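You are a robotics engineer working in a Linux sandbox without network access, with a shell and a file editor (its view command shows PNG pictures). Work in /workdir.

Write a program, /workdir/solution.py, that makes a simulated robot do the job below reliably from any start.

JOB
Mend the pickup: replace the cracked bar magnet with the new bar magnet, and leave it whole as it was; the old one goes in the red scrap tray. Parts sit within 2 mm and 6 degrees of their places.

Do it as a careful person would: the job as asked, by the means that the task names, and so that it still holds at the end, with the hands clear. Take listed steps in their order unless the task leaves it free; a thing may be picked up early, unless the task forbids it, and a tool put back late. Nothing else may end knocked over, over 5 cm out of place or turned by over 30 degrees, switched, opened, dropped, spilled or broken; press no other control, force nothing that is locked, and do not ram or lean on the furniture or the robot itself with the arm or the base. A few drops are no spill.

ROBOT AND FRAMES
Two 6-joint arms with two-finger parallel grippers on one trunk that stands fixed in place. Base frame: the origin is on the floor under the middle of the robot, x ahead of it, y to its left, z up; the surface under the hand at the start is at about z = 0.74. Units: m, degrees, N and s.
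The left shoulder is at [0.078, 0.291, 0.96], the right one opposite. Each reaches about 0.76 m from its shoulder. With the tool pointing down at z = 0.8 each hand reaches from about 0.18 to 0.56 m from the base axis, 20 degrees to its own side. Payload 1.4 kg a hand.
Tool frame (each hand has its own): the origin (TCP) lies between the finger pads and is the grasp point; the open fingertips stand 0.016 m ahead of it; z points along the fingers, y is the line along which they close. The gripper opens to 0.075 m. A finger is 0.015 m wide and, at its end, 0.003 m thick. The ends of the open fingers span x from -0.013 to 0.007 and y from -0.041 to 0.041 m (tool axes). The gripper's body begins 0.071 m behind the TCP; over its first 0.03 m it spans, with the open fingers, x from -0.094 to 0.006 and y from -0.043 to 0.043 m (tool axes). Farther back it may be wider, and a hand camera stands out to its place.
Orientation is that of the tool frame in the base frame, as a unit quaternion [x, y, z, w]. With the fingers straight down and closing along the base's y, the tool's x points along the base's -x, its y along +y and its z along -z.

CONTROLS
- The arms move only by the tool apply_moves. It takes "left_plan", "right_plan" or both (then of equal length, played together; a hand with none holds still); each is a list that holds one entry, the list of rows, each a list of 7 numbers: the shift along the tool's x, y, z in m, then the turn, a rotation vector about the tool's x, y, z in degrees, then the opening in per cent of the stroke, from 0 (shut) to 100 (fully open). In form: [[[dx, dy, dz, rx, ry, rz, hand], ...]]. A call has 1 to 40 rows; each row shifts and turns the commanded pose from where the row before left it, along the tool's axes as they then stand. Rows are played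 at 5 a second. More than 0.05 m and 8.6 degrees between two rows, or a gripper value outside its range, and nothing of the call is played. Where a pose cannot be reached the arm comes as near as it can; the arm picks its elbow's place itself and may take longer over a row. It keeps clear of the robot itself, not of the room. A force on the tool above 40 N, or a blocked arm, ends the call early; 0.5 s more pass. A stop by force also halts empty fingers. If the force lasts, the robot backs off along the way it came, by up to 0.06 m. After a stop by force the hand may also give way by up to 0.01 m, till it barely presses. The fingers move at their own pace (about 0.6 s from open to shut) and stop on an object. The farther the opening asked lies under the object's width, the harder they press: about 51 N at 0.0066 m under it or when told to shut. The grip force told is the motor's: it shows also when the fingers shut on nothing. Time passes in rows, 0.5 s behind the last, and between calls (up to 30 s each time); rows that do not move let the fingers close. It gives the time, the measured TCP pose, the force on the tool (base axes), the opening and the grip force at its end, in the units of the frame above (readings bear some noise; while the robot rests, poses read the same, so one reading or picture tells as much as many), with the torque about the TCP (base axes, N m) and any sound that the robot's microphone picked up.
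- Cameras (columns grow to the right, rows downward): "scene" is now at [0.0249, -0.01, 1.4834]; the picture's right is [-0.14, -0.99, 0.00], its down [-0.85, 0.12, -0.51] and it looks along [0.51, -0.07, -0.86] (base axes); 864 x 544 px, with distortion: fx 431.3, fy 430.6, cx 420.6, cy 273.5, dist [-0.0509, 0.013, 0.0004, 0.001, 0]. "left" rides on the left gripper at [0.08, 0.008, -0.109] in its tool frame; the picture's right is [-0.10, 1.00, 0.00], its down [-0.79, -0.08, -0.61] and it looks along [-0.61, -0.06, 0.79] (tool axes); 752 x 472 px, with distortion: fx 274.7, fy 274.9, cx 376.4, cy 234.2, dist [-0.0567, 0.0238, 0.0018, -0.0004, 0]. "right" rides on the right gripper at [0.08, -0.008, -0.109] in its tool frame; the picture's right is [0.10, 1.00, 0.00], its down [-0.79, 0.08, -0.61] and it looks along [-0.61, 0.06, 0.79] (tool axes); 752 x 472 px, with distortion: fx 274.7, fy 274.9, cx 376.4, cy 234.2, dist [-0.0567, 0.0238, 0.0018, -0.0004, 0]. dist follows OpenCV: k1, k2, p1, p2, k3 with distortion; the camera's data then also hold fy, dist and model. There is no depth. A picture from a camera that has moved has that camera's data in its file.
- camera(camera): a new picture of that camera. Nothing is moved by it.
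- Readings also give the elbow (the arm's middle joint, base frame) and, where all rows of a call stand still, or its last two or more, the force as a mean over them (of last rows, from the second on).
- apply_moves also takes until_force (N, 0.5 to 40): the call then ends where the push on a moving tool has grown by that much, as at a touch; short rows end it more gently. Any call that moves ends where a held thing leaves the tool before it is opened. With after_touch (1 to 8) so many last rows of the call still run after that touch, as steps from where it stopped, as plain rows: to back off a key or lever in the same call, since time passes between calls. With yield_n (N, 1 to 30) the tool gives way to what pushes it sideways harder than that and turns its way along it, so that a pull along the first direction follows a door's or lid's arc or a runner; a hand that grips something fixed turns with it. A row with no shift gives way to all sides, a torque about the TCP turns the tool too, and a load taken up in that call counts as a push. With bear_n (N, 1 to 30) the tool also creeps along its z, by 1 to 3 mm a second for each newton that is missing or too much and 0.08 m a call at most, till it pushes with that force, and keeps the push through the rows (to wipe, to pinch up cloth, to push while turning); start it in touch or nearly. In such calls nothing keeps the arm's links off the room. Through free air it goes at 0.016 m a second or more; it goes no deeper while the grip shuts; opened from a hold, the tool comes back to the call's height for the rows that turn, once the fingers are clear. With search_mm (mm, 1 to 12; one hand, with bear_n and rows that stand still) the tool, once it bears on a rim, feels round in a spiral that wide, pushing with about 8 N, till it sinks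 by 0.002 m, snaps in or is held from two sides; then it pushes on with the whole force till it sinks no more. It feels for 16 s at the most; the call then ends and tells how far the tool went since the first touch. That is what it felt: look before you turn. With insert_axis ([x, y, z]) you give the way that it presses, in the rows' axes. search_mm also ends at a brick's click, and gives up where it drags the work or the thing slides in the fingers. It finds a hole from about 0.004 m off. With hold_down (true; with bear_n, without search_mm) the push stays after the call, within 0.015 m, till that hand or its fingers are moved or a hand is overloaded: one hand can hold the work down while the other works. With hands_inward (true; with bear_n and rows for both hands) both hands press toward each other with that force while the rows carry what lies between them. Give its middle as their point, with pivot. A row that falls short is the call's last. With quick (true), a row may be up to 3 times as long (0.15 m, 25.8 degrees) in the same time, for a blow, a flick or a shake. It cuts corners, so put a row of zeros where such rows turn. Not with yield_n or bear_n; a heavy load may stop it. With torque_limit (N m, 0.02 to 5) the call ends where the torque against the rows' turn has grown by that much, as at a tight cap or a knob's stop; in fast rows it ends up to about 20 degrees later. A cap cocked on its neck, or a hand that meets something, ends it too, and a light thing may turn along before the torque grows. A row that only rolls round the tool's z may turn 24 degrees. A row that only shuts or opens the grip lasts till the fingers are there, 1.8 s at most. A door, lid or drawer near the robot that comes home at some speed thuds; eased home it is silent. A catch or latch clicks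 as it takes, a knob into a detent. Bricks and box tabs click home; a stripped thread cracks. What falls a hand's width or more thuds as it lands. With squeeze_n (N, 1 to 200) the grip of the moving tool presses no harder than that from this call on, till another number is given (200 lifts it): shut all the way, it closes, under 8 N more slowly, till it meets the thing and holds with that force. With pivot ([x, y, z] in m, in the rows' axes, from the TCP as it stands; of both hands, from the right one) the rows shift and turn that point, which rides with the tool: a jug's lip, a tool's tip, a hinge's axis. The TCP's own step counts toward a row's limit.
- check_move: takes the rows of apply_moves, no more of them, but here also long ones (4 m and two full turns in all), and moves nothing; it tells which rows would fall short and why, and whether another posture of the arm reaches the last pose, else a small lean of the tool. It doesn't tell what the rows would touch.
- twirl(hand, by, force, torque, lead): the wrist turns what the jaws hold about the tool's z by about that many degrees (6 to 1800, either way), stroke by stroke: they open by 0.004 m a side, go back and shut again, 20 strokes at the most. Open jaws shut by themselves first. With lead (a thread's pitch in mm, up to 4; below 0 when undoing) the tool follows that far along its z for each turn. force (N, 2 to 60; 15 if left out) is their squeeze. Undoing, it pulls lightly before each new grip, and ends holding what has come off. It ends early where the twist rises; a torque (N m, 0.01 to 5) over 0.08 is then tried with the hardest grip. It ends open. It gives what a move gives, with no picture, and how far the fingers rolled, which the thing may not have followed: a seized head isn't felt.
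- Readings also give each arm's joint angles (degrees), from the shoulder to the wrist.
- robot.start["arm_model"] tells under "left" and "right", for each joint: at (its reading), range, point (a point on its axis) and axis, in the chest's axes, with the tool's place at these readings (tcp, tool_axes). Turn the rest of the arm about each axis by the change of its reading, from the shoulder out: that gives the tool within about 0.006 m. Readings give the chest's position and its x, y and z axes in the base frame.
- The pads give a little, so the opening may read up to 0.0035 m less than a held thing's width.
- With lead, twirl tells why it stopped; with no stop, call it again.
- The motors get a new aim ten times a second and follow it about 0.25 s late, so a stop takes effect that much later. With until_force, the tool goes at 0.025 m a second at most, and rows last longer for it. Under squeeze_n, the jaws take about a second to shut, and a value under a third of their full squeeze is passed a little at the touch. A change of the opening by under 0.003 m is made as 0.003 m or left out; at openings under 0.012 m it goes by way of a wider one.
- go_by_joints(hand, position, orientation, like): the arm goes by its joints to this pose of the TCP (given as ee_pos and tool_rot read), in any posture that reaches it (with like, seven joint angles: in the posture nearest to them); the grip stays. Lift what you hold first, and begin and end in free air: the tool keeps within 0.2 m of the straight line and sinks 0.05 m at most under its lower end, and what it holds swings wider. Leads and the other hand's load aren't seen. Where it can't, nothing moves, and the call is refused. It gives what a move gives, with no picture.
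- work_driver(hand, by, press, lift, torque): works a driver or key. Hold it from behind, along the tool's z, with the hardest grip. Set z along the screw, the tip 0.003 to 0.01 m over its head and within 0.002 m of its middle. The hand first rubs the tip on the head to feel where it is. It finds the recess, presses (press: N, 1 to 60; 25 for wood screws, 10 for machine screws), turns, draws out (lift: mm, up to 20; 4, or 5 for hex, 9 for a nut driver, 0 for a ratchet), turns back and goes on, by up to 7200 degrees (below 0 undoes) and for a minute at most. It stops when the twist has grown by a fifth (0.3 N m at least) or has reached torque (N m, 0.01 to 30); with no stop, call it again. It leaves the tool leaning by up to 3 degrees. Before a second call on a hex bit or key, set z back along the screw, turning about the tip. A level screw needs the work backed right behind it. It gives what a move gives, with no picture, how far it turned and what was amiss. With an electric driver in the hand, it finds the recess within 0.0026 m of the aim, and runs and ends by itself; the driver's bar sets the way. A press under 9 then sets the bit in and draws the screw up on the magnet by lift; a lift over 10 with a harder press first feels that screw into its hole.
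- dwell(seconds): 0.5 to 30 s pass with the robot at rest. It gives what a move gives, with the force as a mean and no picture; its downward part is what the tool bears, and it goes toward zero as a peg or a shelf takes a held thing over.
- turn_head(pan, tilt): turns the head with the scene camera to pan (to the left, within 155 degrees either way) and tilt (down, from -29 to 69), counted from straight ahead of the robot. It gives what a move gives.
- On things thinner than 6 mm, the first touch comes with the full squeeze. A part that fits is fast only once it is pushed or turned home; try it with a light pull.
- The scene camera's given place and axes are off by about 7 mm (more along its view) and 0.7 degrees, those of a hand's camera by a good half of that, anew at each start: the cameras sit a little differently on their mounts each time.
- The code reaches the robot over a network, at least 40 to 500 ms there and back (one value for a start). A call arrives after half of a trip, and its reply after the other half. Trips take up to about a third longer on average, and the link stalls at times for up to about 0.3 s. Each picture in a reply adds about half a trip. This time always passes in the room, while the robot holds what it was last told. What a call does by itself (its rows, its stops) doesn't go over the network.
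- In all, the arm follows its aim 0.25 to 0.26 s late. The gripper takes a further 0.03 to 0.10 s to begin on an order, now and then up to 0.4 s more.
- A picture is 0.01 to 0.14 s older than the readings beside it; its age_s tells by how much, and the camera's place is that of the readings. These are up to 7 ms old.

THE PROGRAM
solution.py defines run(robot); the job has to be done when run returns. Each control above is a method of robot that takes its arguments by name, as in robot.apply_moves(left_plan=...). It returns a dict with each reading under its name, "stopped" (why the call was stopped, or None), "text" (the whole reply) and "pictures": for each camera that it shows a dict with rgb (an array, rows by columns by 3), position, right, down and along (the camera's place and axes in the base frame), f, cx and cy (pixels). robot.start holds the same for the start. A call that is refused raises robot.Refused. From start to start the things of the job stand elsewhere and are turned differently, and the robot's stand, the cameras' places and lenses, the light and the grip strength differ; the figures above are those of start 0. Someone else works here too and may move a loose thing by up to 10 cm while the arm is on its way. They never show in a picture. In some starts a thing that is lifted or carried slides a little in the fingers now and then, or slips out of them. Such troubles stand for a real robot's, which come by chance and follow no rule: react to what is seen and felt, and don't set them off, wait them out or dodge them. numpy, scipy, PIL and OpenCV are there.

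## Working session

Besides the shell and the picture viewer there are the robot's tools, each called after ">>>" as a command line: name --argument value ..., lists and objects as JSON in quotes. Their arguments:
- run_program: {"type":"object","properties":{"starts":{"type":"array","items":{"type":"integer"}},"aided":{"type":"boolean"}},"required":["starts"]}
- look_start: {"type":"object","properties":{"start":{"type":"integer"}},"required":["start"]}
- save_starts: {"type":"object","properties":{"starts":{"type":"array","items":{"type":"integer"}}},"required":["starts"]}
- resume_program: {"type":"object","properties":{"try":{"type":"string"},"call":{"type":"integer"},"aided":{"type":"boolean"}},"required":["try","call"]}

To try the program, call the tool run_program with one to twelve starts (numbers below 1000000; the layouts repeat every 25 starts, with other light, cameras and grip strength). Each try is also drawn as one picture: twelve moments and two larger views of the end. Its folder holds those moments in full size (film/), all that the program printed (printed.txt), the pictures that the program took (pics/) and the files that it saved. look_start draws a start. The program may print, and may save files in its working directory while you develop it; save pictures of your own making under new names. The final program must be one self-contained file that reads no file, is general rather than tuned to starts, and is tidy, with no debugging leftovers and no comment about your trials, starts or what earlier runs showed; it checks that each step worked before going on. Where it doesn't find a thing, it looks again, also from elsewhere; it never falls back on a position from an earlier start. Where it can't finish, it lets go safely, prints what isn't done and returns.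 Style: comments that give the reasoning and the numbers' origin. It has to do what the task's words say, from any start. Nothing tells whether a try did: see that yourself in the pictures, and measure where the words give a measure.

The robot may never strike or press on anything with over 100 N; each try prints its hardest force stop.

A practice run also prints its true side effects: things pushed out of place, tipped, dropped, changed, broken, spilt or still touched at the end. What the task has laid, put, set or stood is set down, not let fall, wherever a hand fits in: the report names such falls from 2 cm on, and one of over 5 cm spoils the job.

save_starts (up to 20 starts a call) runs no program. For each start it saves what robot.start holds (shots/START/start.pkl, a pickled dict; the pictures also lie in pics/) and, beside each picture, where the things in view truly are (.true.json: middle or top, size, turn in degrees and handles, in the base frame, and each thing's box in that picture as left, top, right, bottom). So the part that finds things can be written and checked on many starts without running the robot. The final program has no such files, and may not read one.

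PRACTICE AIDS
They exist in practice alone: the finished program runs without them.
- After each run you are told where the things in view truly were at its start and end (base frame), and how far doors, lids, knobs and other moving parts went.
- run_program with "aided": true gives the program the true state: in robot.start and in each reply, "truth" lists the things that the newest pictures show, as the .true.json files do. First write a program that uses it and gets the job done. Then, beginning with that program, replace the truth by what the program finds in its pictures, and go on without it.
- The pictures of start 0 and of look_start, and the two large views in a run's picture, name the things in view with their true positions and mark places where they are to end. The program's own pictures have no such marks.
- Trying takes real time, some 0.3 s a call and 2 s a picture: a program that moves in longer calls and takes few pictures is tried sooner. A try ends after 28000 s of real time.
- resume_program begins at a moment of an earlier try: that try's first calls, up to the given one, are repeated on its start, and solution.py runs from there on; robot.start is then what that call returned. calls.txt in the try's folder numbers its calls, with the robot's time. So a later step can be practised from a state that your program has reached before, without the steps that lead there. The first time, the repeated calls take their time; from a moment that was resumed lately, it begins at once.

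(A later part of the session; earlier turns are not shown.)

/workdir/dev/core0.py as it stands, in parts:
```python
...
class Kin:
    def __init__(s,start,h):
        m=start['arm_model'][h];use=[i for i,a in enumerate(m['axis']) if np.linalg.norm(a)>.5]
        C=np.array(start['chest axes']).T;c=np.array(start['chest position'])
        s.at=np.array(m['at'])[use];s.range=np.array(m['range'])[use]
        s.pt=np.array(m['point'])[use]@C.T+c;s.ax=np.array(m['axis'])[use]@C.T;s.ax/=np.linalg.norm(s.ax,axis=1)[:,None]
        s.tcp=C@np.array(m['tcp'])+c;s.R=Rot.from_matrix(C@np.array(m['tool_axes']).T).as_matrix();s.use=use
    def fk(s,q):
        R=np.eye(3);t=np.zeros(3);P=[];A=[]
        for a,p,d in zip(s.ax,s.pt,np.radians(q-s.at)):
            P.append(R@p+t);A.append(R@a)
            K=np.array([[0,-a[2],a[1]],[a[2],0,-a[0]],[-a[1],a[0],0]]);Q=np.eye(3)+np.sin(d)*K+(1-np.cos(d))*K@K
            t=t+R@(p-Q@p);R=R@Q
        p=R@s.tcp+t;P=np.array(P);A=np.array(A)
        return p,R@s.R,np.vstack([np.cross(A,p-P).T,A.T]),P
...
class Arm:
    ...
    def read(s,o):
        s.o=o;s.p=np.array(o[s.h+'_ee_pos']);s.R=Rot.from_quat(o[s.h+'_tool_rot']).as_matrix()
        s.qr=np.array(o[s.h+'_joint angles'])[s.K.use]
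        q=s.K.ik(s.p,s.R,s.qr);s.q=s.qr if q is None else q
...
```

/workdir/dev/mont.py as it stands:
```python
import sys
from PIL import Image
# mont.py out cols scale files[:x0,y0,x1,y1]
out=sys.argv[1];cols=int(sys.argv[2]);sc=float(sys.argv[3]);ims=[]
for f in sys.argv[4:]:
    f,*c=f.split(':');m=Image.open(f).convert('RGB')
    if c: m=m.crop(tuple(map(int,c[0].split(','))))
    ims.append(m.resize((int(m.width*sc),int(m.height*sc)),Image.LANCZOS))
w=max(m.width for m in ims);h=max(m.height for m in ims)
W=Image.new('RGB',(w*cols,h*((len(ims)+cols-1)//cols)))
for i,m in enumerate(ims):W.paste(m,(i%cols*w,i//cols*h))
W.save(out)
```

>>> run_program --starts '[21]' --aided true

```text
start 21: the program ran to its end; ended at 92 s after 82 calls; force stops 0; side effects: none; picture: runs/012_start21/film.png
truly, at the start (base frame, m): new bar magnet middle [0.467, 0.058, 0.743], turned -72.0 degrees; wound bobbin middle [0.545, 0.08, 0.782], turned -90.0 degrees; pickup cover middle [0.545, 0.08, 0.779], turned -90.0 degrees; red scrap tray top [0.498, -0.187, 0.744], turned 0.0 degrees; magnet rest middle [0.475, -0.09, 0.744], turned -90.0 degrees; red scrap tray middle [0.498, -0.187, 0.752], turned 0.0 degrees; pickup leaflet middle [0.728, 0.193, 0.873], turned -91.0 degrees
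truly, at the end (base frame, m): new bar magnet middle [0.467, 0.058, 0.743], turned -72.0 degrees; wound bobbin middle [0.545, 0.08, 0.782], turned -90.0 degrees; pickup cover middle [0.545, 0.08, 0.779], turned -90.0 degrees; red scrap tray top [0.498, -0.187, 0.744], turned 0.0 degrees; magnet rest middle [0.475, -0.09, 0.744], turned -90.0 degrees; pickup leaflet middle [0.728, 0.193, 0.873], turned -91.0 degrees; red scrap tray middle [0.498, -0.187, 0.752], turned 0.0 degrees
grip 50 0.038 0.0
```

```bash
cd /workdir; cat > dev/c5.py <<'E'
import sys,glob;sys.path.insert(0,'dev')
from v0 import *
from core0 import Kin
np.set_printoptions(precision=2,suppress=True,linewidth=220,formatter={'float':lambda x:'%5.1f'%x})
s=int(sys.argv[2])
K=Kin(pickle.load(open(f'shots/{s}/start.pkl','rb')),'left')
L=pickle.load(open(f'runs/{sys.argv[1]}_start{s}/log.pkl','rb'))
i=[k for k,e in enumerate(L) if e[0]=='mark'];M=L[i[0]:]
q0=M[1][2][-1];p0=K.fk(q0)[0]
for e in M:
    if e[0]=='mark':print(e[1]);continue
    qr=np.array(e[6]['left_joint angles'])[K.use]
    print('c',(e[2][-1]-q0)[1:4],'jr',qr-q0,'p',1000*(np.array(e[6]['left_ee_pos'])-p0),'F',np.array(e[6]['left_wrist_force']))
E
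python dev/c5.py 012 21
```

```text
zero
c [  0.0   0.0   0.0] jr [  0.0   0.7  -1.6   1.0  -0.1  -0.1] p [  0.5  -1.1   1.5] F [ -2.3   0.6  -0.5]
c [  0.0   0.0   0.0] jr [  0.0   0.7  -1.6   1.0  -0.2  -0.1] p [  0.5  -1.1   1.7] F [  0.7   0.1  -0.7]
c [  0.0   0.0   0.0] jr [  0.0   0.7  -1.6   1.0  -0.2  -0.1] p [  0.6  -1.1   1.7] F [  0.1   0.8   0.0]
c [  0.0   0.0   0.0] jr [  0.0   0.7  -1.6   1.0  -0.2  -0.1] p [  0.6  -1.1   1.7] F [ -0.1  -0.5  -1.2]
c [  0.0   0.0   0.0] jr [  0.0   0.7  -1.6   1.0  -0.2  -0.1] p [  0.6  -1.1   1.7] F [ -0.8  -0.1  -0.1]
c [  0.0   0.0   0.0] jr [  0.0   0.7  -1.7   1.0  -0.2  -0.1] p [  0.6  -1.1   1.7] F [  0.1   0.2  -0.6]
c [  0.0   0.0   0.0] jr [  0.0   0.7  -1.7   1.0  -0.2  -0.1] p [  0.6  -1.1   1.7] F [ -0.2   0.5   0.1]
c [  0.0   0.0   0.0] jr [  0.0   0.7  -1.7   1.0  -0.2  -0.1] p [  0.6  -1.1   1.7] F [  0.5  -0.1   0.5]
c [  0.0   0.0   0.0] jr [  0.0   0.7  -1.7   1.0  -0.2  -0.1] p [  0.6  -1.1   1.8] F [  0.2   0.1   0.1]
dwell
c [  0.0   0.0   0.0] jr [  0.0   0.7  -1.7   1.0  -0.2  -0.1] p [  0.6  -1.1   1.8] F [  0.5   0.4  -0.3]
c [  0.0   0.0   0.0] jr [  0.0   0.7  -1.7   1.0  -0.2  -0.1] p [  0.7  -1.1   1.8] F [ -1.4   0.4  -0.9]
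c [  0.0   0.0   0.0] jr [  0.0   0.7  -1.7   1.0  -0.2  -0.1] p [  0.7  -1.1   1.8] F [ -0.7   0.8   0.6]
c [  0.0   0.0   0.0] jr [  0.0   0.7  -1.7   1.0  -0.2  -0.1] p [  0.7  -1.1   1.9] F [  0.3   0.3   0.3]
tiny
c [  0.0   0.0   0.0] jr [  0.0   0.7  -1.7   1.0  -0.2  -0.1] p [  0.7  -1.1   1.9] F [  0.0   0.8  -0.8]
c [  0.0  -0.0   0.0] jr [  0.0   0.7  -1.6   1.1  -0.2  -0.1] p [  0.2  -0.7   1.2] F [  3.4  -2.2  -0.5]
c [  0.0   0.0   0.0] jr [  0.0   0.7  -1.5   1.1  -0.2  -0.1] p [  0.1  -0.7   1.1] F [  2.7  -1.6  -0.1]
c [  0.0  -0.0   0.0] jr [  0.0   0.7  -1.5   1.1  -0.2  -0.1] p [  0.1  -0.7   1.1] F [  2.2  -0.5  -0.6]
c [  0.0   0.0   0.0] jr [  0.0   0.7  -1.5   1.1  -0.2  -0.1] p [  0.1  -0.7   1.1] F [  2.0  -1.0   1.0]
c [  0.0  -0.0   0.0] jr [  0.0   0.7  -1.5   1.1  -0.2  -0.1] p [  0.1  -0.6   1.1] F [  2.7  -0.3   1.8]
c [  0.0   0.0   0.0] jr [  0.0   0.7  -1.5   1.1  -0.2  -0.1] p [  0.0  -0.6   1.1] F [  2.0  -0.9  -0.3]
c [  0.0  -0.0   0.0] jr [  0.0   0.7  -1.5   1.1  -0.2  -0.1] p [  0.0  -0.6   1.1] F [  1.9  -0.7   0.4]
c [  0.0   0.0   0.0] jr [  0.0   0.7  -1.5   1.1  -0.2  -0.1] p [  0.0  -0.6   1.0] F [  2.3  -1.6   0.5]
c [  0.0  -0.0   0.0] jr [  0.0   0.7  -1.5   1.1  -0.2  -0.1] p [  0.0  -0.6   1.0] F [  1.9  -1.0   0.8]
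c [  0.0   0.0   0.0] jr [  0.0   0.7  -1.5   1.1  -0.2  -0.1] p [  0.0  -0.6   1.0] F [  2.8  -1.4   0.8]
c [  0.0  -0.0   0.0] jr [  0.0   0.7  -1.5   1.1  -0.2  -0.1] p [  0.2  -0.3   0.8] F [  2.6  -0.3   0.2]
down
c [  0.0   0.0   0.0] jr [  0.0   0.7  -1.5   1.1  -0.2  -0.1] p [  0.2  -0.2   0.8] F [  2.4  -0.6   0.3]
c [ -0.0   0.2  -0.2] jr [  0.1   0.6  -0.4   0.3  -0.1  -0.1] p [ -1.5  -1.0  -2.9] F [  6.2  -2.3  -0.3]
c [ -0.0   0.5  -0.5] jr [  0.0   0.6   0.0   0.3  -0.1  -0.1] p [ -2.2   0.4  -5.2] F [  2.3  -0.8   0.5]
c [ -0.0   0.7  -0.7] jr [ -0.1   0.6   0.0   0.0  -0.1  -0.1] p [ -1.5   0.8  -5.6] F [ -0.8   0.5  -0.8]
c [ -0.0   0.9  -0.9] jr [  0.0   0.6   0.3  -0.2  -0.1  -0.1] p [ -2.0  -0.1  -6.2] F [  3.4  -1.2  -0.3]
c [ -0.0   1.2  -1.1] jr [ -0.1   0.7   0.7  -0.4  -0.2  -0.1] p [ -2.0   1.1  -8.6] F [  1.5   0.7   0.2]
c [ -0.0   1.4  -1.4] jr [  0.0   0.6   0.7  -0.4  -0.1  -0.1] p [ -2.6   0.4  -8.4] F [  2.7  -0.9   0.3]
c [ -0.0   1.6  -1.6] jr [  0.0   0.6   0.8  -0.7  -0.1  -0.1] p [ -2.2   0.2  -8.9] F [  3.7  -1.1   0.7]
c [ -0.0   1.8  -1.8] jr [  0.0   0.6   0.8  -0.8  -0.1  -0.1] p [ -1.6  -0.0  -9.0] F [  2.2  -0.5  -0.2]
c [  0.0   2.0  -2.0] jr [  0.0   0.6   1.3  -1.2  -0.1  -0.1] p [ -1.7  -0.3 -10.9] F [  3.1  -0.9   0.5]
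c [  0.0   2.2  -2.3] jr [  0.0   0.7   1.9  -1.7  -0.1  -0.1] p [ -2.4   0.5 -14.0] F [  0.9  -0.7  -0.9]
c [  0.0   2.5  -2.5] jr [  0.0   0.6   1.9  -1.8  -0.1  -0.1] p [ -1.9   0.1 -13.8] F [  3.1  -0.9  -0.8]
c [  0.0   2.7  -2.7] jr [  0.0   0.6   2.4  -2.1  -0.1  -0.1] p [ -2.5  -0.0 -16.0] F [  3.6  -2.0   0.9]
c [  0.0   2.9  -2.9] jr [ -0.1   0.6   2.4  -2.2  -0.1  -0.1] p [ -2.4   1.0 -16.1] F [  5.9  -2.3  -0.1]
c [  0.1   3.1  -3.1] jr [  0.0   0.7   2.4  -2.3  -0.1  -0.1] p [ -2.4   0.2 -16.6] F [  2.9  -0.3   0.3]
c [  0.1   3.3  -3.3] jr [  0.0   0.6   2.5  -2.4  -0.1  -0.1] p [ -1.9  -0.0 -16.7] F [  2.3  -1.9   0.7]
c [  0.1   3.4  -3.5] jr [  0.0   0.7   2.5  -2.4  -0.1  -0.1] p [ -2.0  -0.0 -16.8] F [  1.9  -0.9   0.1]
c [  0.1   3.6  -3.8] jr [  0.0   0.7   2.5  -2.7  -0.1  -0.1] p [ -1.1  -0.2 -16.7] F [  1.9  -0.9   0.5]
c [  0.1   3.8  -4.0] jr [  0.0   0.7   2.7  -2.9  -0.1  -0.1] p [ -1.0  -0.3 -17.3] F [  3.2   0.0   0.2]
c [  0.2   4.0  -4.2] jr [  0.0   0.7   2.9  -3.2  -0.1  -0.1] p [ -0.5  -0.3 -18.3] F [  3.0  -1.2  -0.1]
c [  0.2   4.2  -4.4] jr [  0.0   0.7   3.4  -3.5  -0.1  -0.1] p [ -1.8  -0.0 -20.9] F [  3.6  -1.3   1.1]
c [  0.2   4.4  -4.6] jr [  0.1   0.7   3.8  -3.8  -0.1  -0.1] p [ -2.2  -0.6 -22.9] F [ -0.7   0.0   0.5]
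c [  0.2   4.5  -4.8] jr [  0.0   0.7   3.8  -3.9  -0.1  -0.1] p [ -1.9  -0.1 -22.8] F [  0.7   0.1   0.9]
c [  0.3   4.7  -5.0] jr [  0.0   0.7   3.8  -4.0  -0.1  -0.1] p [ -1.5  -0.2 -22.7] F [  1.7  -0.7  -1.1]
c [  0.3   4.9  -5.2] jr [  0.0   0.7   4.2  -4.3  -0.1  -0.1] p [ -1.7  -0.2 -24.2] F [  2.3  -0.2  -0.2]
c [  0.3   5.1  -5.4] jr [  0.1   0.7   4.3  -4.5  -0.1  -0.1] p [ -1.7  -0.8 -24.9] F [  2.5  -0.6  -0.3]
up, five rows
c [  0.3   4.9  -5.2] jr [  0.0   0.7   4.3  -4.5  -0.1  -0.1] p [ -1.6  -0.5 -24.6] F [  1.3  -0.7   0.5]
c [  0.3   4.8  -5.0] jr [  0.0   0.7   4.3  -4.5  -0.1  -0.1] p [ -1.6  -0.5 -24.5] F [  1.2  -0.8  -0.4]
c [  0.2   4.6  -4.8] jr [  0.0   0.6   4.3  -4.5  -0.1  -0.1] p [ -1.6  -0.5 -24.4] F [  0.8  -0.7  -0.4]
c [  0.2   4.4  -4.6] jr [  0.0   0.6   4.3  -4.5  -0.1  -0.1] p [ -1.5  -0.5 -24.3] F [ -0.2  -0.1  -0.6]
c [  0.2   4.2  -4.4] jr [  0.0   0.6   4.3  -4.4  -0.1  -0.1] p [ -1.8  -0.4 -24.1] F [ -0.6   0.2  -1.0]
c [  0.2   4.0  -4.2] jr [  0.0   0.6   4.3  -4.3  -0.1  -0.1] p [ -1.9  -0.2 -23.9] F [ -1.4   0.5  -1.1]
c [  0.1   3.9  -4.0] jr [  0.0   0.6   4.3  -4.2  -0.1  -0.1] p [ -2.4  -0.0 -23.7] F [ -0.9  -0.1  -1.1]
c [  0.1   3.7  -3.8] jr [  0.0   0.6   3.8  -3.8  -0.1  -0.1] p [ -1.8  -0.3 -21.5] F [ -0.9  -0.4  -1.6]
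c [  0.1   3.5  -3.6] jr [  0.0   0.5   3.7  -3.7  -0.1  -0.1] p [ -1.7  -0.3 -21.2] F [ -1.0   0.1  -0.2]
c [  0.1   3.3  -3.4] jr [  0.0   0.5   3.4  -3.4  -0.1  -0.1] p [ -1.6  -0.1 -19.5] F [ -2.0   0.6  -0.9]
c [  0.1   3.1  -3.2] jr [  0.0   0.5   3.3  -3.2  -0.1  -0.1] p [ -2.0  -0.1 -18.5] F [ -1.4  -0.1  -1.3]
c [  0.1   2.9  -3.0] jr [  0.0   0.5   2.4  -2.7  -0.1  -0.1] p [ -0.2  -0.7 -14.7] F [ -2.0   0.2  -0.5]
c [  0.0   2.7  -2.7] jr [  0.0   0.5   2.4  -2.6  -0.1  -0.1] p [ -0.6  -0.8 -14.5] F [  0.5  -1.0   0.1]
c [  0.0   2.5  -2.5] jr [  0.0   0.5   2.4  -2.4  -0.1  -0.1] p [ -1.4  -0.5 -14.2] F [ -2.2   0.2   0.0]
c [  0.0   2.3  -2.3] jr [  0.0   0.4   2.1  -2.1  -0.1  -0.1] p [ -1.2  -0.4 -12.9] F [ -1.7   1.2  -1.6]
c [  0.0   2.1  -2.1] jr [  0.0   0.4   1.8  -1.8  -0.1  -0.1] p [ -1.0  -0.4 -11.5] F [ -1.2   0.6  -0.7]
c [ -0.0   1.9  -1.9] jr [  0.0   0.4   1.4  -1.6  -0.1  -0.1] p [ -0.5  -0.6  -9.2] F [ -2.3   1.4   0.3]
c [ -0.0   1.7  -1.6] jr [  0.0   0.4   1.3  -1.4  -0.1  -0.1] p [ -1.0  -0.6  -8.8] F [ -1.4   0.9  -1.2]
c [ -0.0   1.4  -1.4] jr [  0.0   0.4   1.2  -1.3  -0.1  -0.1] p [ -1.1  -0.8  -8.6] F [ -0.2   0.3  -0.3]
c [ -0.0   1.2  -1.2] jr [  0.0   0.4   1.2  -1.1  -0.1  -0.1] p [ -1.6  -0.5  -8.4] F [ -0.7  -0.2  -0.5]
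c [ -0.0   1.0  -1.0] jr [  0.0   0.3   0.1  -0.4  -0.1  -0.1] p [  0.0  -1.3  -3.4] F [ -1.6   0.5  -0.6]
c [ -0.0   0.8  -0.7] jr [  0.1   0.3   0.1  -0.4  -0.1  -0.1] p [ -0.1  -1.4  -3.2] F [  0.8  -0.3  -0.6]
c [ -0.0   0.5  -0.5] jr [  0.0   0.3  -0.6   0.2  -0.1  -0.1] p [  0.5  -1.4   0.7] F [  0.8  -0.7  -0.8]
c [ -0.0   0.3  -0.3] jr [  0.0   0.3  -0.6   0.3  -0.1  -0.1] p [  0.3  -1.5   0.6] F [ -0.7   0.3  -0.7]
c [ -0.0   0.0  -0.0] jr [  0.1   0.3  -0.6   0.4  -0.1  -0.1] p [ -0.1  -1.3   0.6] F [ -0.6   1.3  -0.8]
c [  0.0  -0.2   0.2] jr [  0.1   0.2  -1.2   0.9  -0.1  -0.1] p [  0.5  -1.6   3.5] F [ -1.5   0.1  -1.0]
```

```bash
cd /workdir; ls runs/009_start0/pics/*left.png | tr '\n' ' '; echo; ls runs/008_start0/pics/*left.png | sed 's/.*\///' | tr '\n' ' '; echo; ls runs/007_start0/pics/*left.png | sed 's/.*\///'| tr '\n' ' '; c=255,30,495,290; python dev/mont.py pics/m1.png 3 2.3 runs/009_start0/pics/078_left.png:$c runs/009_start0/pics/082_left.png:$c runs/009_start0/pics/100_left.png:$c runs/008_start0/pics/022_left.png:$c runs/008_start0/pics/028_left.png:$c runs/007_start0/pics/014_left.png:$c
```

```text
runs/009_start0/pics/070_left.png runs/009_start0/pics/075_left.png runs/009_start0/pics/078_left.png runs/009_start0/pics/080_left.png runs/009_start0/pics/086_left.png runs/009_start0/pics/093_left.png runs/009_start0/pics/097_left.png runs/009_start0/pics/100_left.png runs/009_start0/pics/104_left.png runs/009_start0/pics/107_left.png runs/009_start0/pics/111_left.png runs/009_start0/pics/114_left.png runs/009_start0/pics/118_left.png runs/009_start0/pics/121_left.png runs/009_start0/pics/125_left.png 
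000_left.png 019_left.png 022_left.png 024_left.png 026_left.png 031_left.png 038_left.png 042_left.png 045_left.png 049_left.png 052_left.png 056_left.png 059_left.png 063_left.png 
000_left.png 006_left.png 009_left.png 011_left.png 013_left.png 018_left.png 025_left.png 029_left.png 032_left.png 036_left.png 039_left.png 043_left.png Traceback (most recent call last):
  File "/workdir/dev/mont.py", line 6, in <module>
    f,*c=f.split(':');m=Image.open(f).convert('RGB')
                        ~~~~~~~~~~^^^
    fp = builtins.open(filename, "rb")
FileNotFoundError: [Errno 2] No such file or directory: 'runs/009_start0/pics/082_left.png'
```

```bash
cd /workdir; c=255,30,495,290; python dev/mont.py pics/m1.png 3 2.3 runs/009_start0/pics/075_left.png:$c runs/009_start0/pics/080_left.png:$c runs/009_start0/pics/100_left.png:$c runs/008_start0/pics/022_left.png:$c runs/008_start0/pics/026_left.png:$c runs/007_start0/pics/013_left.png:$c
```

```text
(no output)
```

View /workdir/pics/m1.png

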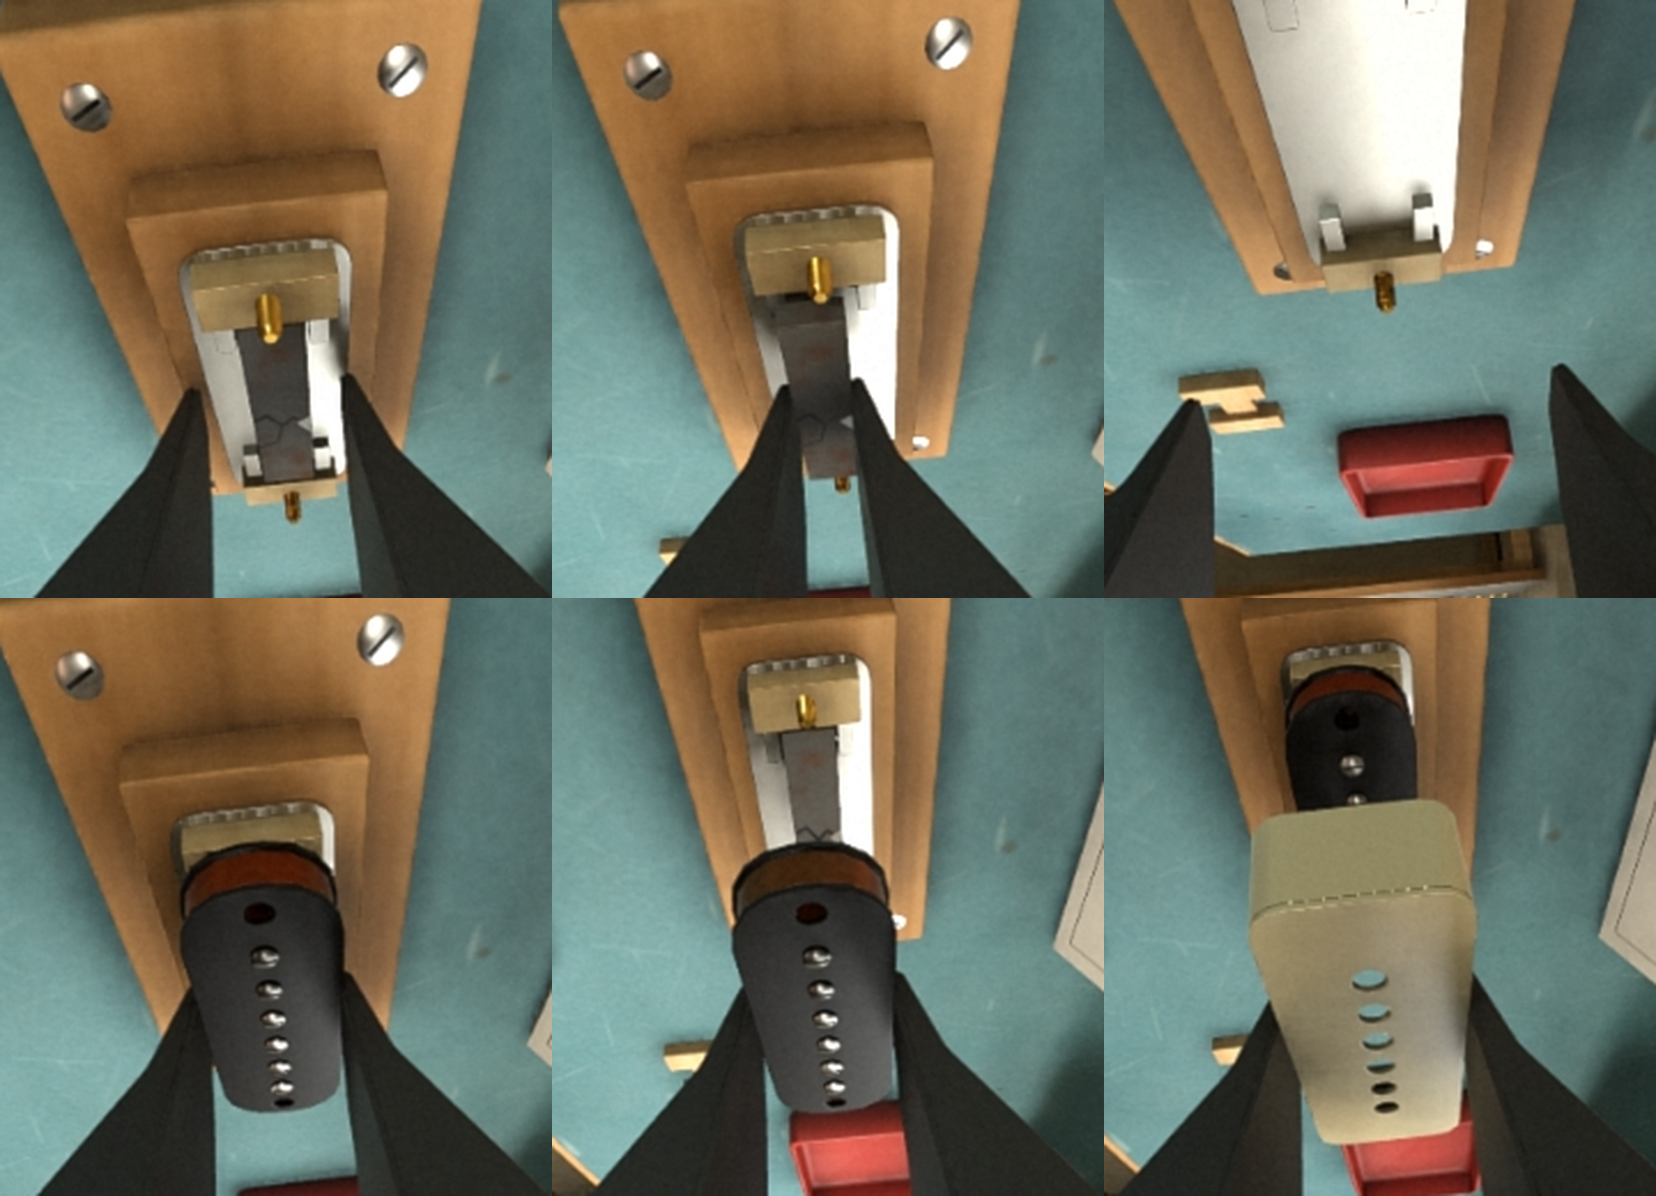

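```bash
cd /workdir; c=215,170,535,360; python dev/mont.py pics/m1.png 2 2.6 runs/010_start17/pics/014_left.png:$c runs/010_start17/pics/016_left.png:$c runs/010_start17/pics/018_left.png:$c runs/010_start2/pics/007_right.png:$c runs/010_start2/pics/009_right.png:$c runs/010_start2/pics/011_right.png:$c; ls runs/010_start17/pics runs/010_start2/pics | grep png | tr '\n' ' '
```

```text
000_left.png 000_right.png 000_scene.png 005_scene.png 007_right.png 009_right.png 011_right.png 014_left.png 016_left.png 018_left.png 025_left.png 027_left.png 032_left.png 036_left.png 041_left.png 046_left.png 050_left.png 000_left.png 000_right.png 000_scene.png 005_scene.png 007_right.png 009_right.png 011_right.png 013_left.png 016_left.png 018_left.png 024_left.png 026_left.png 031_left.png 035_left.png 040_left.png 044_left.png 049_left.png 
```

View /workdir/pics/m1.png

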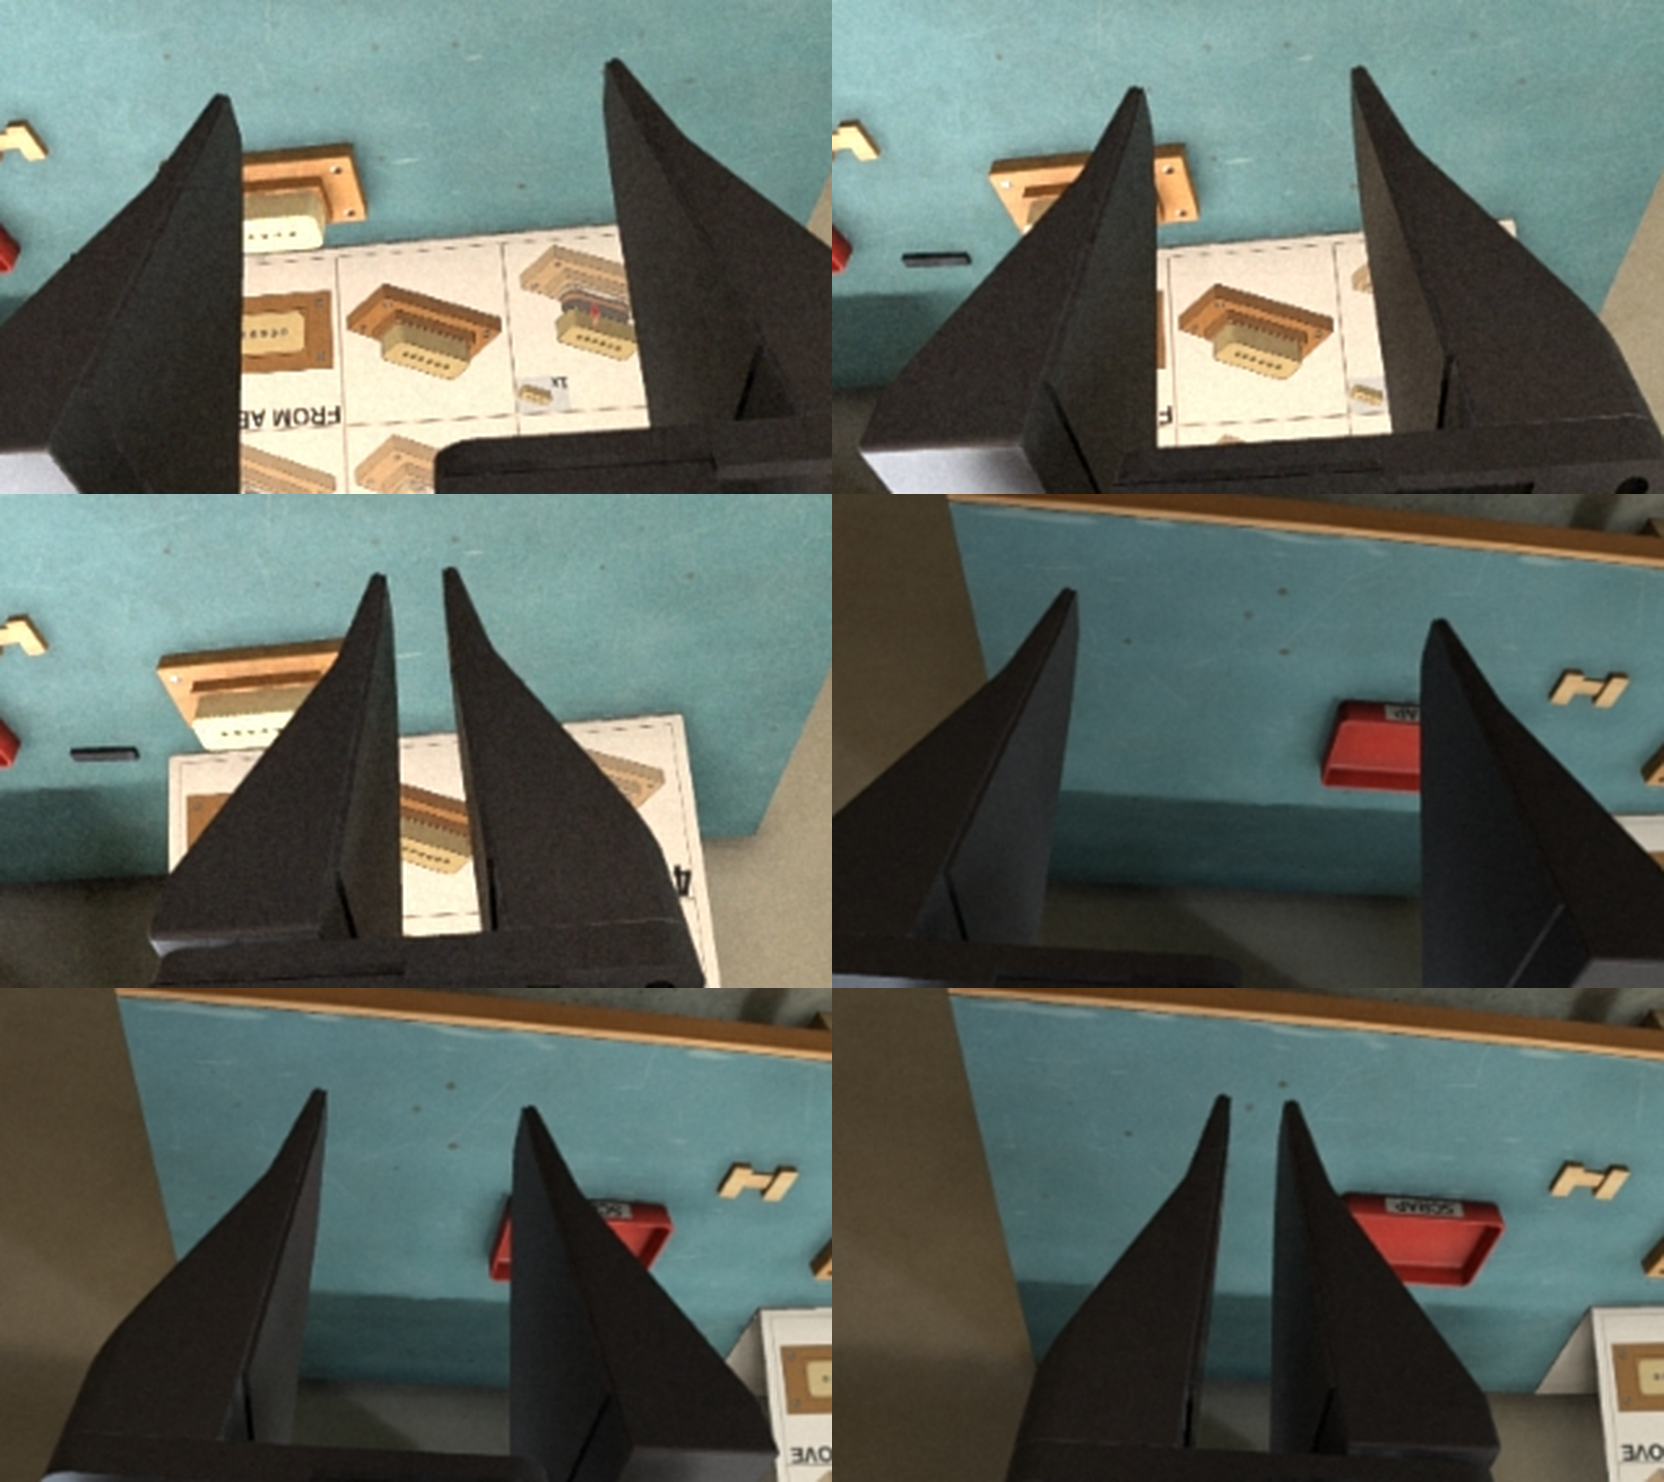

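```bash
mkdir -p /workdir/src; cd /workdir; cat > src/a_geom.py <<'E'
import cv2
import numpy as np
from numpy.linalg import inv, norm
from scipy.spatial import ConvexHull
from scipy.spatial.transform import Rotation

MM = 0.001
DEG = np.pi / 180
TABLE = 0.74  # height of the table top, from the task


class Trouble(Exception):
    """A step did not work out; the text says what was seen."""


# ---------------------------------------------------------------- poses (4 x 4 matrices)

def frame(position=(0, 0, 0), turn=(0, 0, 0)):
    """The pose with this position (m) and rotation vector (rad)."""
    pose = np.eye(4)
    pose[:3, :3] = cv2.Rodrigues(np.array(turn, float))[0]
    pose[:3, 3] = position
    return pose


def twist(pose):
    """Position and rotation vector of a pose, as six numbers."""
    return np.r_[pose[:3, 3], Rotation.from_matrix(pose[:3, :3]).as_rotvec()]


def apply(pose, points):
    return points @ pose[:3, :3].T + pose[:3, 3]


def heading(pose):
    """The direction of a thing's long (x) axis, seen from above."""
    return np.arctan2(pose[1, 0], pose[0, 0])


def flat(x, y, yaw, z=TABLE):
    """The pose of a thing that lies level."""
    return frame((x, y, z), (0, 0, yaw))


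def raised(pose, height):
    return frame((0, 0, height)) @ pose


def spread(x, y, z, roll, pitch, yaw):
    """How far a pose may be off along and about its own axes, from mm and degrees."""
    return np.r_[np.multiply((x, y, z), MM), np.multiply((roll, pitch, yaw), DEG)]


# ---------------------------------------------------------------- shapes (sizes in mm)

def ring(half_x, half_y, z, radius=0, at=(0, 0)):
    """A level rectangle with rounded corners, anticlockwise."""
    arc = np.linspace(0, np.pi / 2, 1 if radius == 0 else 4 if radius < 8 else 7)
    points = np.array([(at[0] + i * (half_x - radius) + radius * np.cos(a + k * np.pi / 2),
                        at[1] + j * (half_y - radius) + radius * np.sin(a + k * np.pi / 2), z)
                       for k, (i, j) in enumerate([(1, 1), (-1, 1), (-1, -1), (1, -1)]) for a in arc])
    return points[norm(points - np.roll(points, 1, 0), axis=1) > 1e-6] * MM


def block(half_x, half_y, bottom, top, edges, radius=0, at=(0, 0)):
    """An upright piece of a shape; edges names those of its edges that show well."""
    return ring(half_x, half_y, bottom, radius, at), ring(half_x, half_y, top, radius, at), edges


def disc(radius, z, at):
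    """A circle on a face: a hole or a screw head."""
    return block(radius, radius, z, z, "top", radius, at)


class Shape:
    """Convex pieces, each spanned between two rings, with points every 2 mm along their edges."""

    def __init__(self, pieces):
        self.pieces, self.solids, samples = pieces, [], []
        for low, high, edges in pieces:
            after_low, after_high = np.roll(low, -1, 0), np.roll(high, -1, 0)
            wall = np.cross(after_low - low, high - low)
            lines = []
            if "top" in edges:
                lines += [(a, b, 0 * n, 0 * n) for a, b, n in zip(high, after_high, wall)]
            if "foot" in edges:
                lines += [(a, b, 0 * n, 0 * n) for a, b, n in zip(low, after_low, wall)]
            if "side" in edges:  # these show only on the outline, so the walls beside them are kept
                lines += zip(low, high, wall, np.roll(wall, 1, 0))
            for a, b, wall_a, wall_b in lines:
                count = max(1, int(norm(b - a) / (2 * MM)))
                samples += [(a + (b - a) * (k + 0.5) / count, (b - a) / norm(b - a), wall_a, wall_b)
                            for k in range(count)]
            if high[0, 2] > low[0, 2]:
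                self.solids.append(np.unique(ConvexHull(np.r_[low, high]).equations.round(7), axis=0))
        self.points, self.along, self.wall_a, self.wall_b = np.reshape(samples, (-1, 4, 3)).transpose(1, 0, 2)
        self.corners = np.vstack([np.r_[low, high] for low, high, _ in pieces])

    def hides(self, eye, points, grow):
        """Which points have a piece, grown by so much, between them and the eye."""
        hidden = np.zeros(len(points), bool)
        for planes in self.solids:
            a = planes[:, :3] @ eye + planes[:, 3] - grow
            b = points @ planes[:, :3].T + planes[:, 3] - grow
            cut = a / np.where(a == b, 1e-12, a - b)
            enter = np.where((a > 0) & (b <= 0), cut, 0).max(1)
            leave = np.where((a <= 0) & (b > 0), cut, 1).min(1)
            hidden |= (enter < leave) & ~((a > 0) & (b > 0)).any(1)
        return hidden

    def distance(self, points):
        """A lower bound on each point's distance from the shape; negative inside."""
        return np.min([(points @ p[:, :3].T + p[:, 3]).max(1) for p in self.solids], axis=0)


E
cat > src/c_pic.py <<'E'
# ---------------------------------------------------------------- finding a known shape in a picture

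class Picture:
    """A picture, and the pose of its camera in the base frame."""

    def __init__(self, data, pose=None):
        self.rgb = cv2.GaussianBlur(data["rgb"].astype(np.float32), (0, 0), 0.6)
        self.size = np.array(self.rgb.shape[1::-1])
        self.focal = np.array([data["f"], data["fy"]])
        self.centre = np.array([data["cx"], data["cy"]])
        self.dist = np.array(data["dist"], float)
        axes = Rotation.from_matrix(np.array([data["right"], data["down"], data["along"]]).T)
        self.pose = frame(data["position"], axes.as_rotvec()) if pose is None else pose
        self.in_front = []  # (shape, pose, margin) of things that may hide what is sought

    def project(self, pose, points):
        """The pixels of points that are given in the frame pose."""
        x, y, z = apply(inv(self.pose) @ pose, points).T
        x, y = x / np.maximum(z, 0.01), y / np.maximum(z, 0.01)
        k1, k2, p1, p2, k3 = self.dist
        r = x * x + y * y
        scale = 1 + r * (k1 + r * (k2 + r * k3))
        return np.c_[x * scale + 2 * p1 * x * y + p2 * (r + 2 * x * x),
                     y * scale + 2 * p2 * x * y + p1 * (r + 2 * y * y)] * self.focal + self.centre

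    def on_level(self, pixels, z):
        """Where the rays of these pixels meet the height z, as x and y."""
        plain = (np.reshape(pixels, (-1, 1, 2)) - self.centre) / self.focal
        rays = cv2.undistortPoints(plain, np.eye(3), self.dist)[:, 0]
        rays = np.c_[rays, np.ones(len(rays))] @ self.pose[:3, :3].T
        eye = self.pose[:3, 3]
        return eye[:2] + rays[:, :2] * (z - eye[2]) / np.minimum(rays[:, 2:], -1e-3)

    def shows(self, pose, points):
        """Which points lie in the picture with nothing known in front of them."""
        pixels = self.project(pose, points)
        seen = ((pixels > 3) & (pixels < self.size - 4)).all(1)
        for shape, place, margin in self.in_front:
            back = inv(place)
            seen &= ~shape.hides((back @ self.pose)[:3, 3], apply(back @ pose, points), margin)
        return seen

    def visible_edges(self, shape, pose):
        """The points and directions of the shape's edges that this camera sees."""
        eye = (inv(pose) @ self.pose)[:3, 3]
        view = eye - shape.points
        keep = np.flatnonzero((shape.wall_a * view).sum(1) * (shape.wall_b * view).sum(1) <= 0)
        keep = keep[~shape.hides(eye, shape.points[keep], -0.2 * MM)]
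        keep = keep[self.shows(pose, shape.points[keep])]
        return shape.points[keep], shape.along[keep]

    def edge_normals(self, pose, points, along):
        pixels = self.project(pose, points)
        step = self.project(pose, points + 0.1 * MM * along) - pixels
        return pixels, step[:, ::-1] * (-1, 1) / (norm(step, axis=1)[:, None] + 1e-12)

    def colours(self, pixels):
        return cv2.remap(self.rgb, pixels.astype(np.float32), None, cv2.INTER_LINEAR,
                         borderMode=cv2.BORDER_REPLICATE)

    def nearest_edges(self, pixels, normals, reach):
        """For each pixel the best edge within reach along its normal, and how clear it is (0 to 1)."""
        steps = np.arange(-reach - 1.5, reach + 1.51, 0.5)
        lines = pixels[:, None] + steps[:, None] * normals[:, None]
        beside = (normals[:, ::-1] * (-1, 1))[:, None]
        profile = sum(self.colours(lines + k * beside) for k in (-1, 0, 1)) / 3
        slope = norm(profile[:, 2:] - profile[:, :-2], axis=2)
        before, here, after, steps = slope[:, :-2], slope[:, 1:-1], slope[:, 2:], steps[2:-2]
        merit = ((here >= before) & (here > after)) * np.sqrt(here) * np.exp(-(steps / reach) ** 2)
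        best = np.arange(len(pixels)), merit.argmax(1)
        a, b, c = before[best], here[best], after[best]
        offset = steps[best[1]] + 0.25 * (a - c) / np.minimum(a - 2 * b + c, -1e-6)  # top of a parabola
        clear = (merit[best] > 0) * np.clip((b - 4) / 16, 0, 1)  # grain reaches 4 grey levels a pixel
        return pixels + (clear > 0)[:, None] * offset[:, None] * normals, clear

    def fit(self, shape, pose, expected, doubt, reaches=(4, 2.5, 1.5, 1.5)):
        """Pull the shape's edges onto the picture's, held to the expected pose within its doubt.

        Returns the pose and the share of the visible edges that then lie on an edge."""
        for reach in reaches:
            points, along = self.visible_edges(shape, pose)
            if len(points) < 15:
                return pose, 0.0
            pixels, normals = self.edge_normals(pose, points, along)
            found, clear = self.nearest_edges(pixels, normals, reach)

            def misfit(trial):
                return ((self.project(trial, points) - found) * normals).sum(1)

            error = misfit(pose)
            slopes = np.array([misfit(pose @ frame(d[:3], d[3:])) - error for d in 1e-5 * np.eye(6)]).T / 1e-5
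            off, step = twist(inv(expected) @ pose), np.zeros(6)
            for _ in range(4):
                weight = clear / (1 + ((error + slopes @ step) / (0.3 * reach)) ** 2)
                step = -np.linalg.solve(slopes.T @ (slopes * weight[:, None]) + np.diag(doubt ** -2),
                                        slopes.T @ (weight * error) + off * doubt ** -2)
            pose = pose @ frame(step[:3], step[3:])
        return pose, float(np.mean(np.sqrt(clear) * np.exp(-(misfit(pose) / 0.8) ** 2)))

    def edge_maps(self):
        """How much of an edge there is near each pixel, for eight directions of its normal."""
        dx, dy = (cv2.Sobel(self.rgb, cv2.CV_32F, i, 1 - i, scale=1 / 8) for i in (1, 0))
        xx, xy, yy = (dx * dx).sum(2), (dx * dy).sum(2), (dy * dy).sum(2)
        turns = np.arange(8, dtype=np.float32) * np.float32(np.pi / 8)
        across = [np.sqrt(np.abs(c * c * xx + 2 * c * s * xy + s * s * yy))
                  for c, s in zip(np.cos(turns), np.sin(turns))]
        pure = [np.maximum(across[k] - 1.5 * across[k - 4], 0) for k in range(8)]
        return np.array([cv2.GaussianBlur(p / (p + 8), (0, 0), 1.2) for p in pure])

    def locate(self, shape, expected, doubt, guesses=60):
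        """Search for the shape within the doubt about the expected pose; returns what fit returns.

        Each guess at its distance and attitude is slid over the picture, and the best few are fitted."""
        points, along = self.visible_edges(shape, expected)
        if len(points) < 15:
            return expected, 0.0
        middle = points.mean(0)
        few = slice(None, None, 1 + len(points) // 150)
        points, along = points[few], along[few]
        # The shifts square to the line of sight that move the shape by one column and one row.
        sight = (inv(expected) @ self.pose)[:3, 3] - middle
        rate = (self.project(expected, middle + MM * np.eye(3)) - self.project(expected, middle[None])).T / MM
        per_pixel = inv(np.vstack([rate, sight]))[:, :2]
        half_u, half_v = np.clip(3 * norm(rate * doubt[:3], axis=1), 3, 60).astype(int)
        shifts = np.stack(np.meshgrid(np.arange(-half_u, half_u + 1), np.arange(-half_v, half_v + 1)), -1)
        shifts = shifts @ per_pixel.T
        pad = 130
        if not hasattr(self, "maps"):
            self.maps = np.pad(self.edge_maps(), ((0, 0), (pad, pad), (pad, pad)), constant_values=0.1)
        ranked = []
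        for k, guess in enumerate(np.random.default_rng(0).normal(size=(guesses, 6)) * doubt):
            guess = guess * (k > 0)
            turn = frame(middle) @ frame(turn=guess[3:]) @ frame(-middle)
            turn[:3, 3] += sight * (guess[:3] @ sight) / (sight @ sight)
            pixels, normals = self.edge_normals(expected @ turn, points, along)
            u, v = (np.clip(pixels.round(), -60, self.size + 60).astype(int) + pad).T
            way = np.round(np.arctan2(normals[:, 1], normals[:, 0]) * 8 / np.pi).astype(int) % 8
            score = sum(self.maps[w, b - half_v:b + half_v + 1, a - half_u:a + half_u + 1]
                        for w, a, b in zip(way, u, v)) / len(u)
            score = score - 0.002 * (((shifts + turn[:3, 3]) / doubt[:3]) ** 2).sum(2)
            best = np.unravel_index(score.argmax(), score.shape)
            ranked.append((score[best], expected @ frame(shifts[best]) @ turn))
        ranked.sort(key=lambda entry: -entry[0])
        fits = [self.fit(shape, pose, expected, doubt) for _, pose in ranked[:2 + guesses // 15]]
        return max(fits, key=lambda f: f[1] - 0.003 * np.sum((twist(inv(expected) @ f[0]) / doubt) ** 2))


E
cat > dev/u.py <<'E'
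import sys,glob,json,pickle,time,os
import numpy as np,cv2
np.set_printoptions(precision=2,suppress=True,linewidth=220,formatter={'float':lambda x:'%6.2f'%x})
for f in sorted(glob.glob('/workdir/src/*.py')): exec(compile(open(f).read(),f,'exec'))
def loadpic(f):
    d=json.load(open(f[:-4]+'.json'));d['rgb']=cv2.imread(f)[:,:,::-1].copy();return d
def draw(pic,items,crop=(215,0,535,280),z=3,txt=''):
    im=cv2.resize(np.clip(pic.rgb[crop[1]:crop[3],crop[0]:crop[2]],0,255).astype(np.uint8),None,fx=z,fy=z,interpolation=cv2.INTER_CUBIC)
    for k,(B,M) in enumerate(items):
        for u in (pic.project(M,pic.visible_edges(B,M)[0])-crop[:2]+.5)*z-.5:
            if np.abs(u).max()<1e4: cv2.circle(im,(int(u[0]*16),int(u[1]*16)),13,[(255,0,255),(0,255,0),(0,0,255),(255,255,0)][k%4],-1,cv2.LINE_AA,4)
    cv2.putText(im,txt,(4,14),0,.5,(255,255,255),1)
    return im
def sheet(ims,cols,f='/workdir/pics/m1.png'):
    h=max(m.shape[0] for m in ims);w=max(m.shape[1] for m in ims);W=np.zeros((h*((len(ims)+cols-1)//cols),w*cols,3),np.uint8)
    for i,m in enumerate(ims):W[i//cols*h:i//cols*h+m.shape[0],i%cols*w:i%cols*w+m.shape[1]]=m
    cv2.imwrite(f,W[:,:,::-1])
def mmdeg(M): return twist(M)/spread(1,1,1,1,1,1)
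S10=[1,2,7,8,11,13,17,19,21,22,23,24]
def toolpose(e):
    M=np.eye(4);M[:3,:3]=e[5];M[:3,3]=e[4];return M
E
cat > dev/d1.py <<'E'
exec(open('/workdir/dev/u.py').read())
# finger: levels (z, x0, x1, thickness)
P0=dict(x1a=6.,x0a=-9,ta=2.5,zk=-6,x1k=6.,x0k=-16,tk=7,x1b=6.,x0b=-60,tb=36,g=0.)
def fing(P,op):
    lv=[(-58,P['x0b'],P['x1b'],P['tb']),(P['zk'],P['x0k'],P['x1k'],P['tk']),(16,P['x0a'],P['x1a'],P['ta'])]
    o=[]
    for s in (1,-1):
        r=[ring((x1-x0)/2,t/2,z,at=((x0+x1)/2,s*(op/MM/2+P['g']+t/2))) for z,x0,x1,t in lv]
        o+=[(r[0],r[1],'side'),(r[1],r[2],'side top')]
    return Shape(o)
data=[]
for s in S10:
    L=pickle.load(open(f'runs/010_start{s}/log.pkl','rb'))
    for h in ('left','right'):
        E=[e for e in L if e[0]=='pic' and e[2]=='fing' and e[1]==h]
        data.append([(Picture(e[3],inv(toolpose(e))@Picture(e[3]).pose),e[8]) for e in E])
if __name__=='__main__':
  ims=[]
  for d in data[:6]:
    p,op=d[0];B=fing(P0,op);M,q=p.locate(B,np.eye(4),spread(4,4,4,.5,.5,.5),20);print(q,mmdeg(M),op)
    for p,op in d[::2]:ims.append(draw(p,[(fing(P0,op),M)],(235,170,515,340),2))
  sheet(ims,3)
E
python dev/d1.py
```

```text
0.31719393241345156 [  5.39   4.26   2.38   0.08   0.53  -0.13] 0.0749
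0.23961689544315964 [ -0.65   5.14   4.96  -0.42   0.24   0.32] 0.0749
0.31053105687378846 [  1.00  -2.00  -3.92  -0.09   0.24   0.12] 0.0749
0.29340885506023084 [ -6.34   0.90  -0.39   0.04   0.41  -0.06] 0.0749
0.25388172541010107 [  2.23   2.25  -2.57  -0.00   0.11  -0.03] 0.075
0.3013751325111694 [ -1.30  -1.33  -1.70   0.06   0.27  -0.03] 0.075
```

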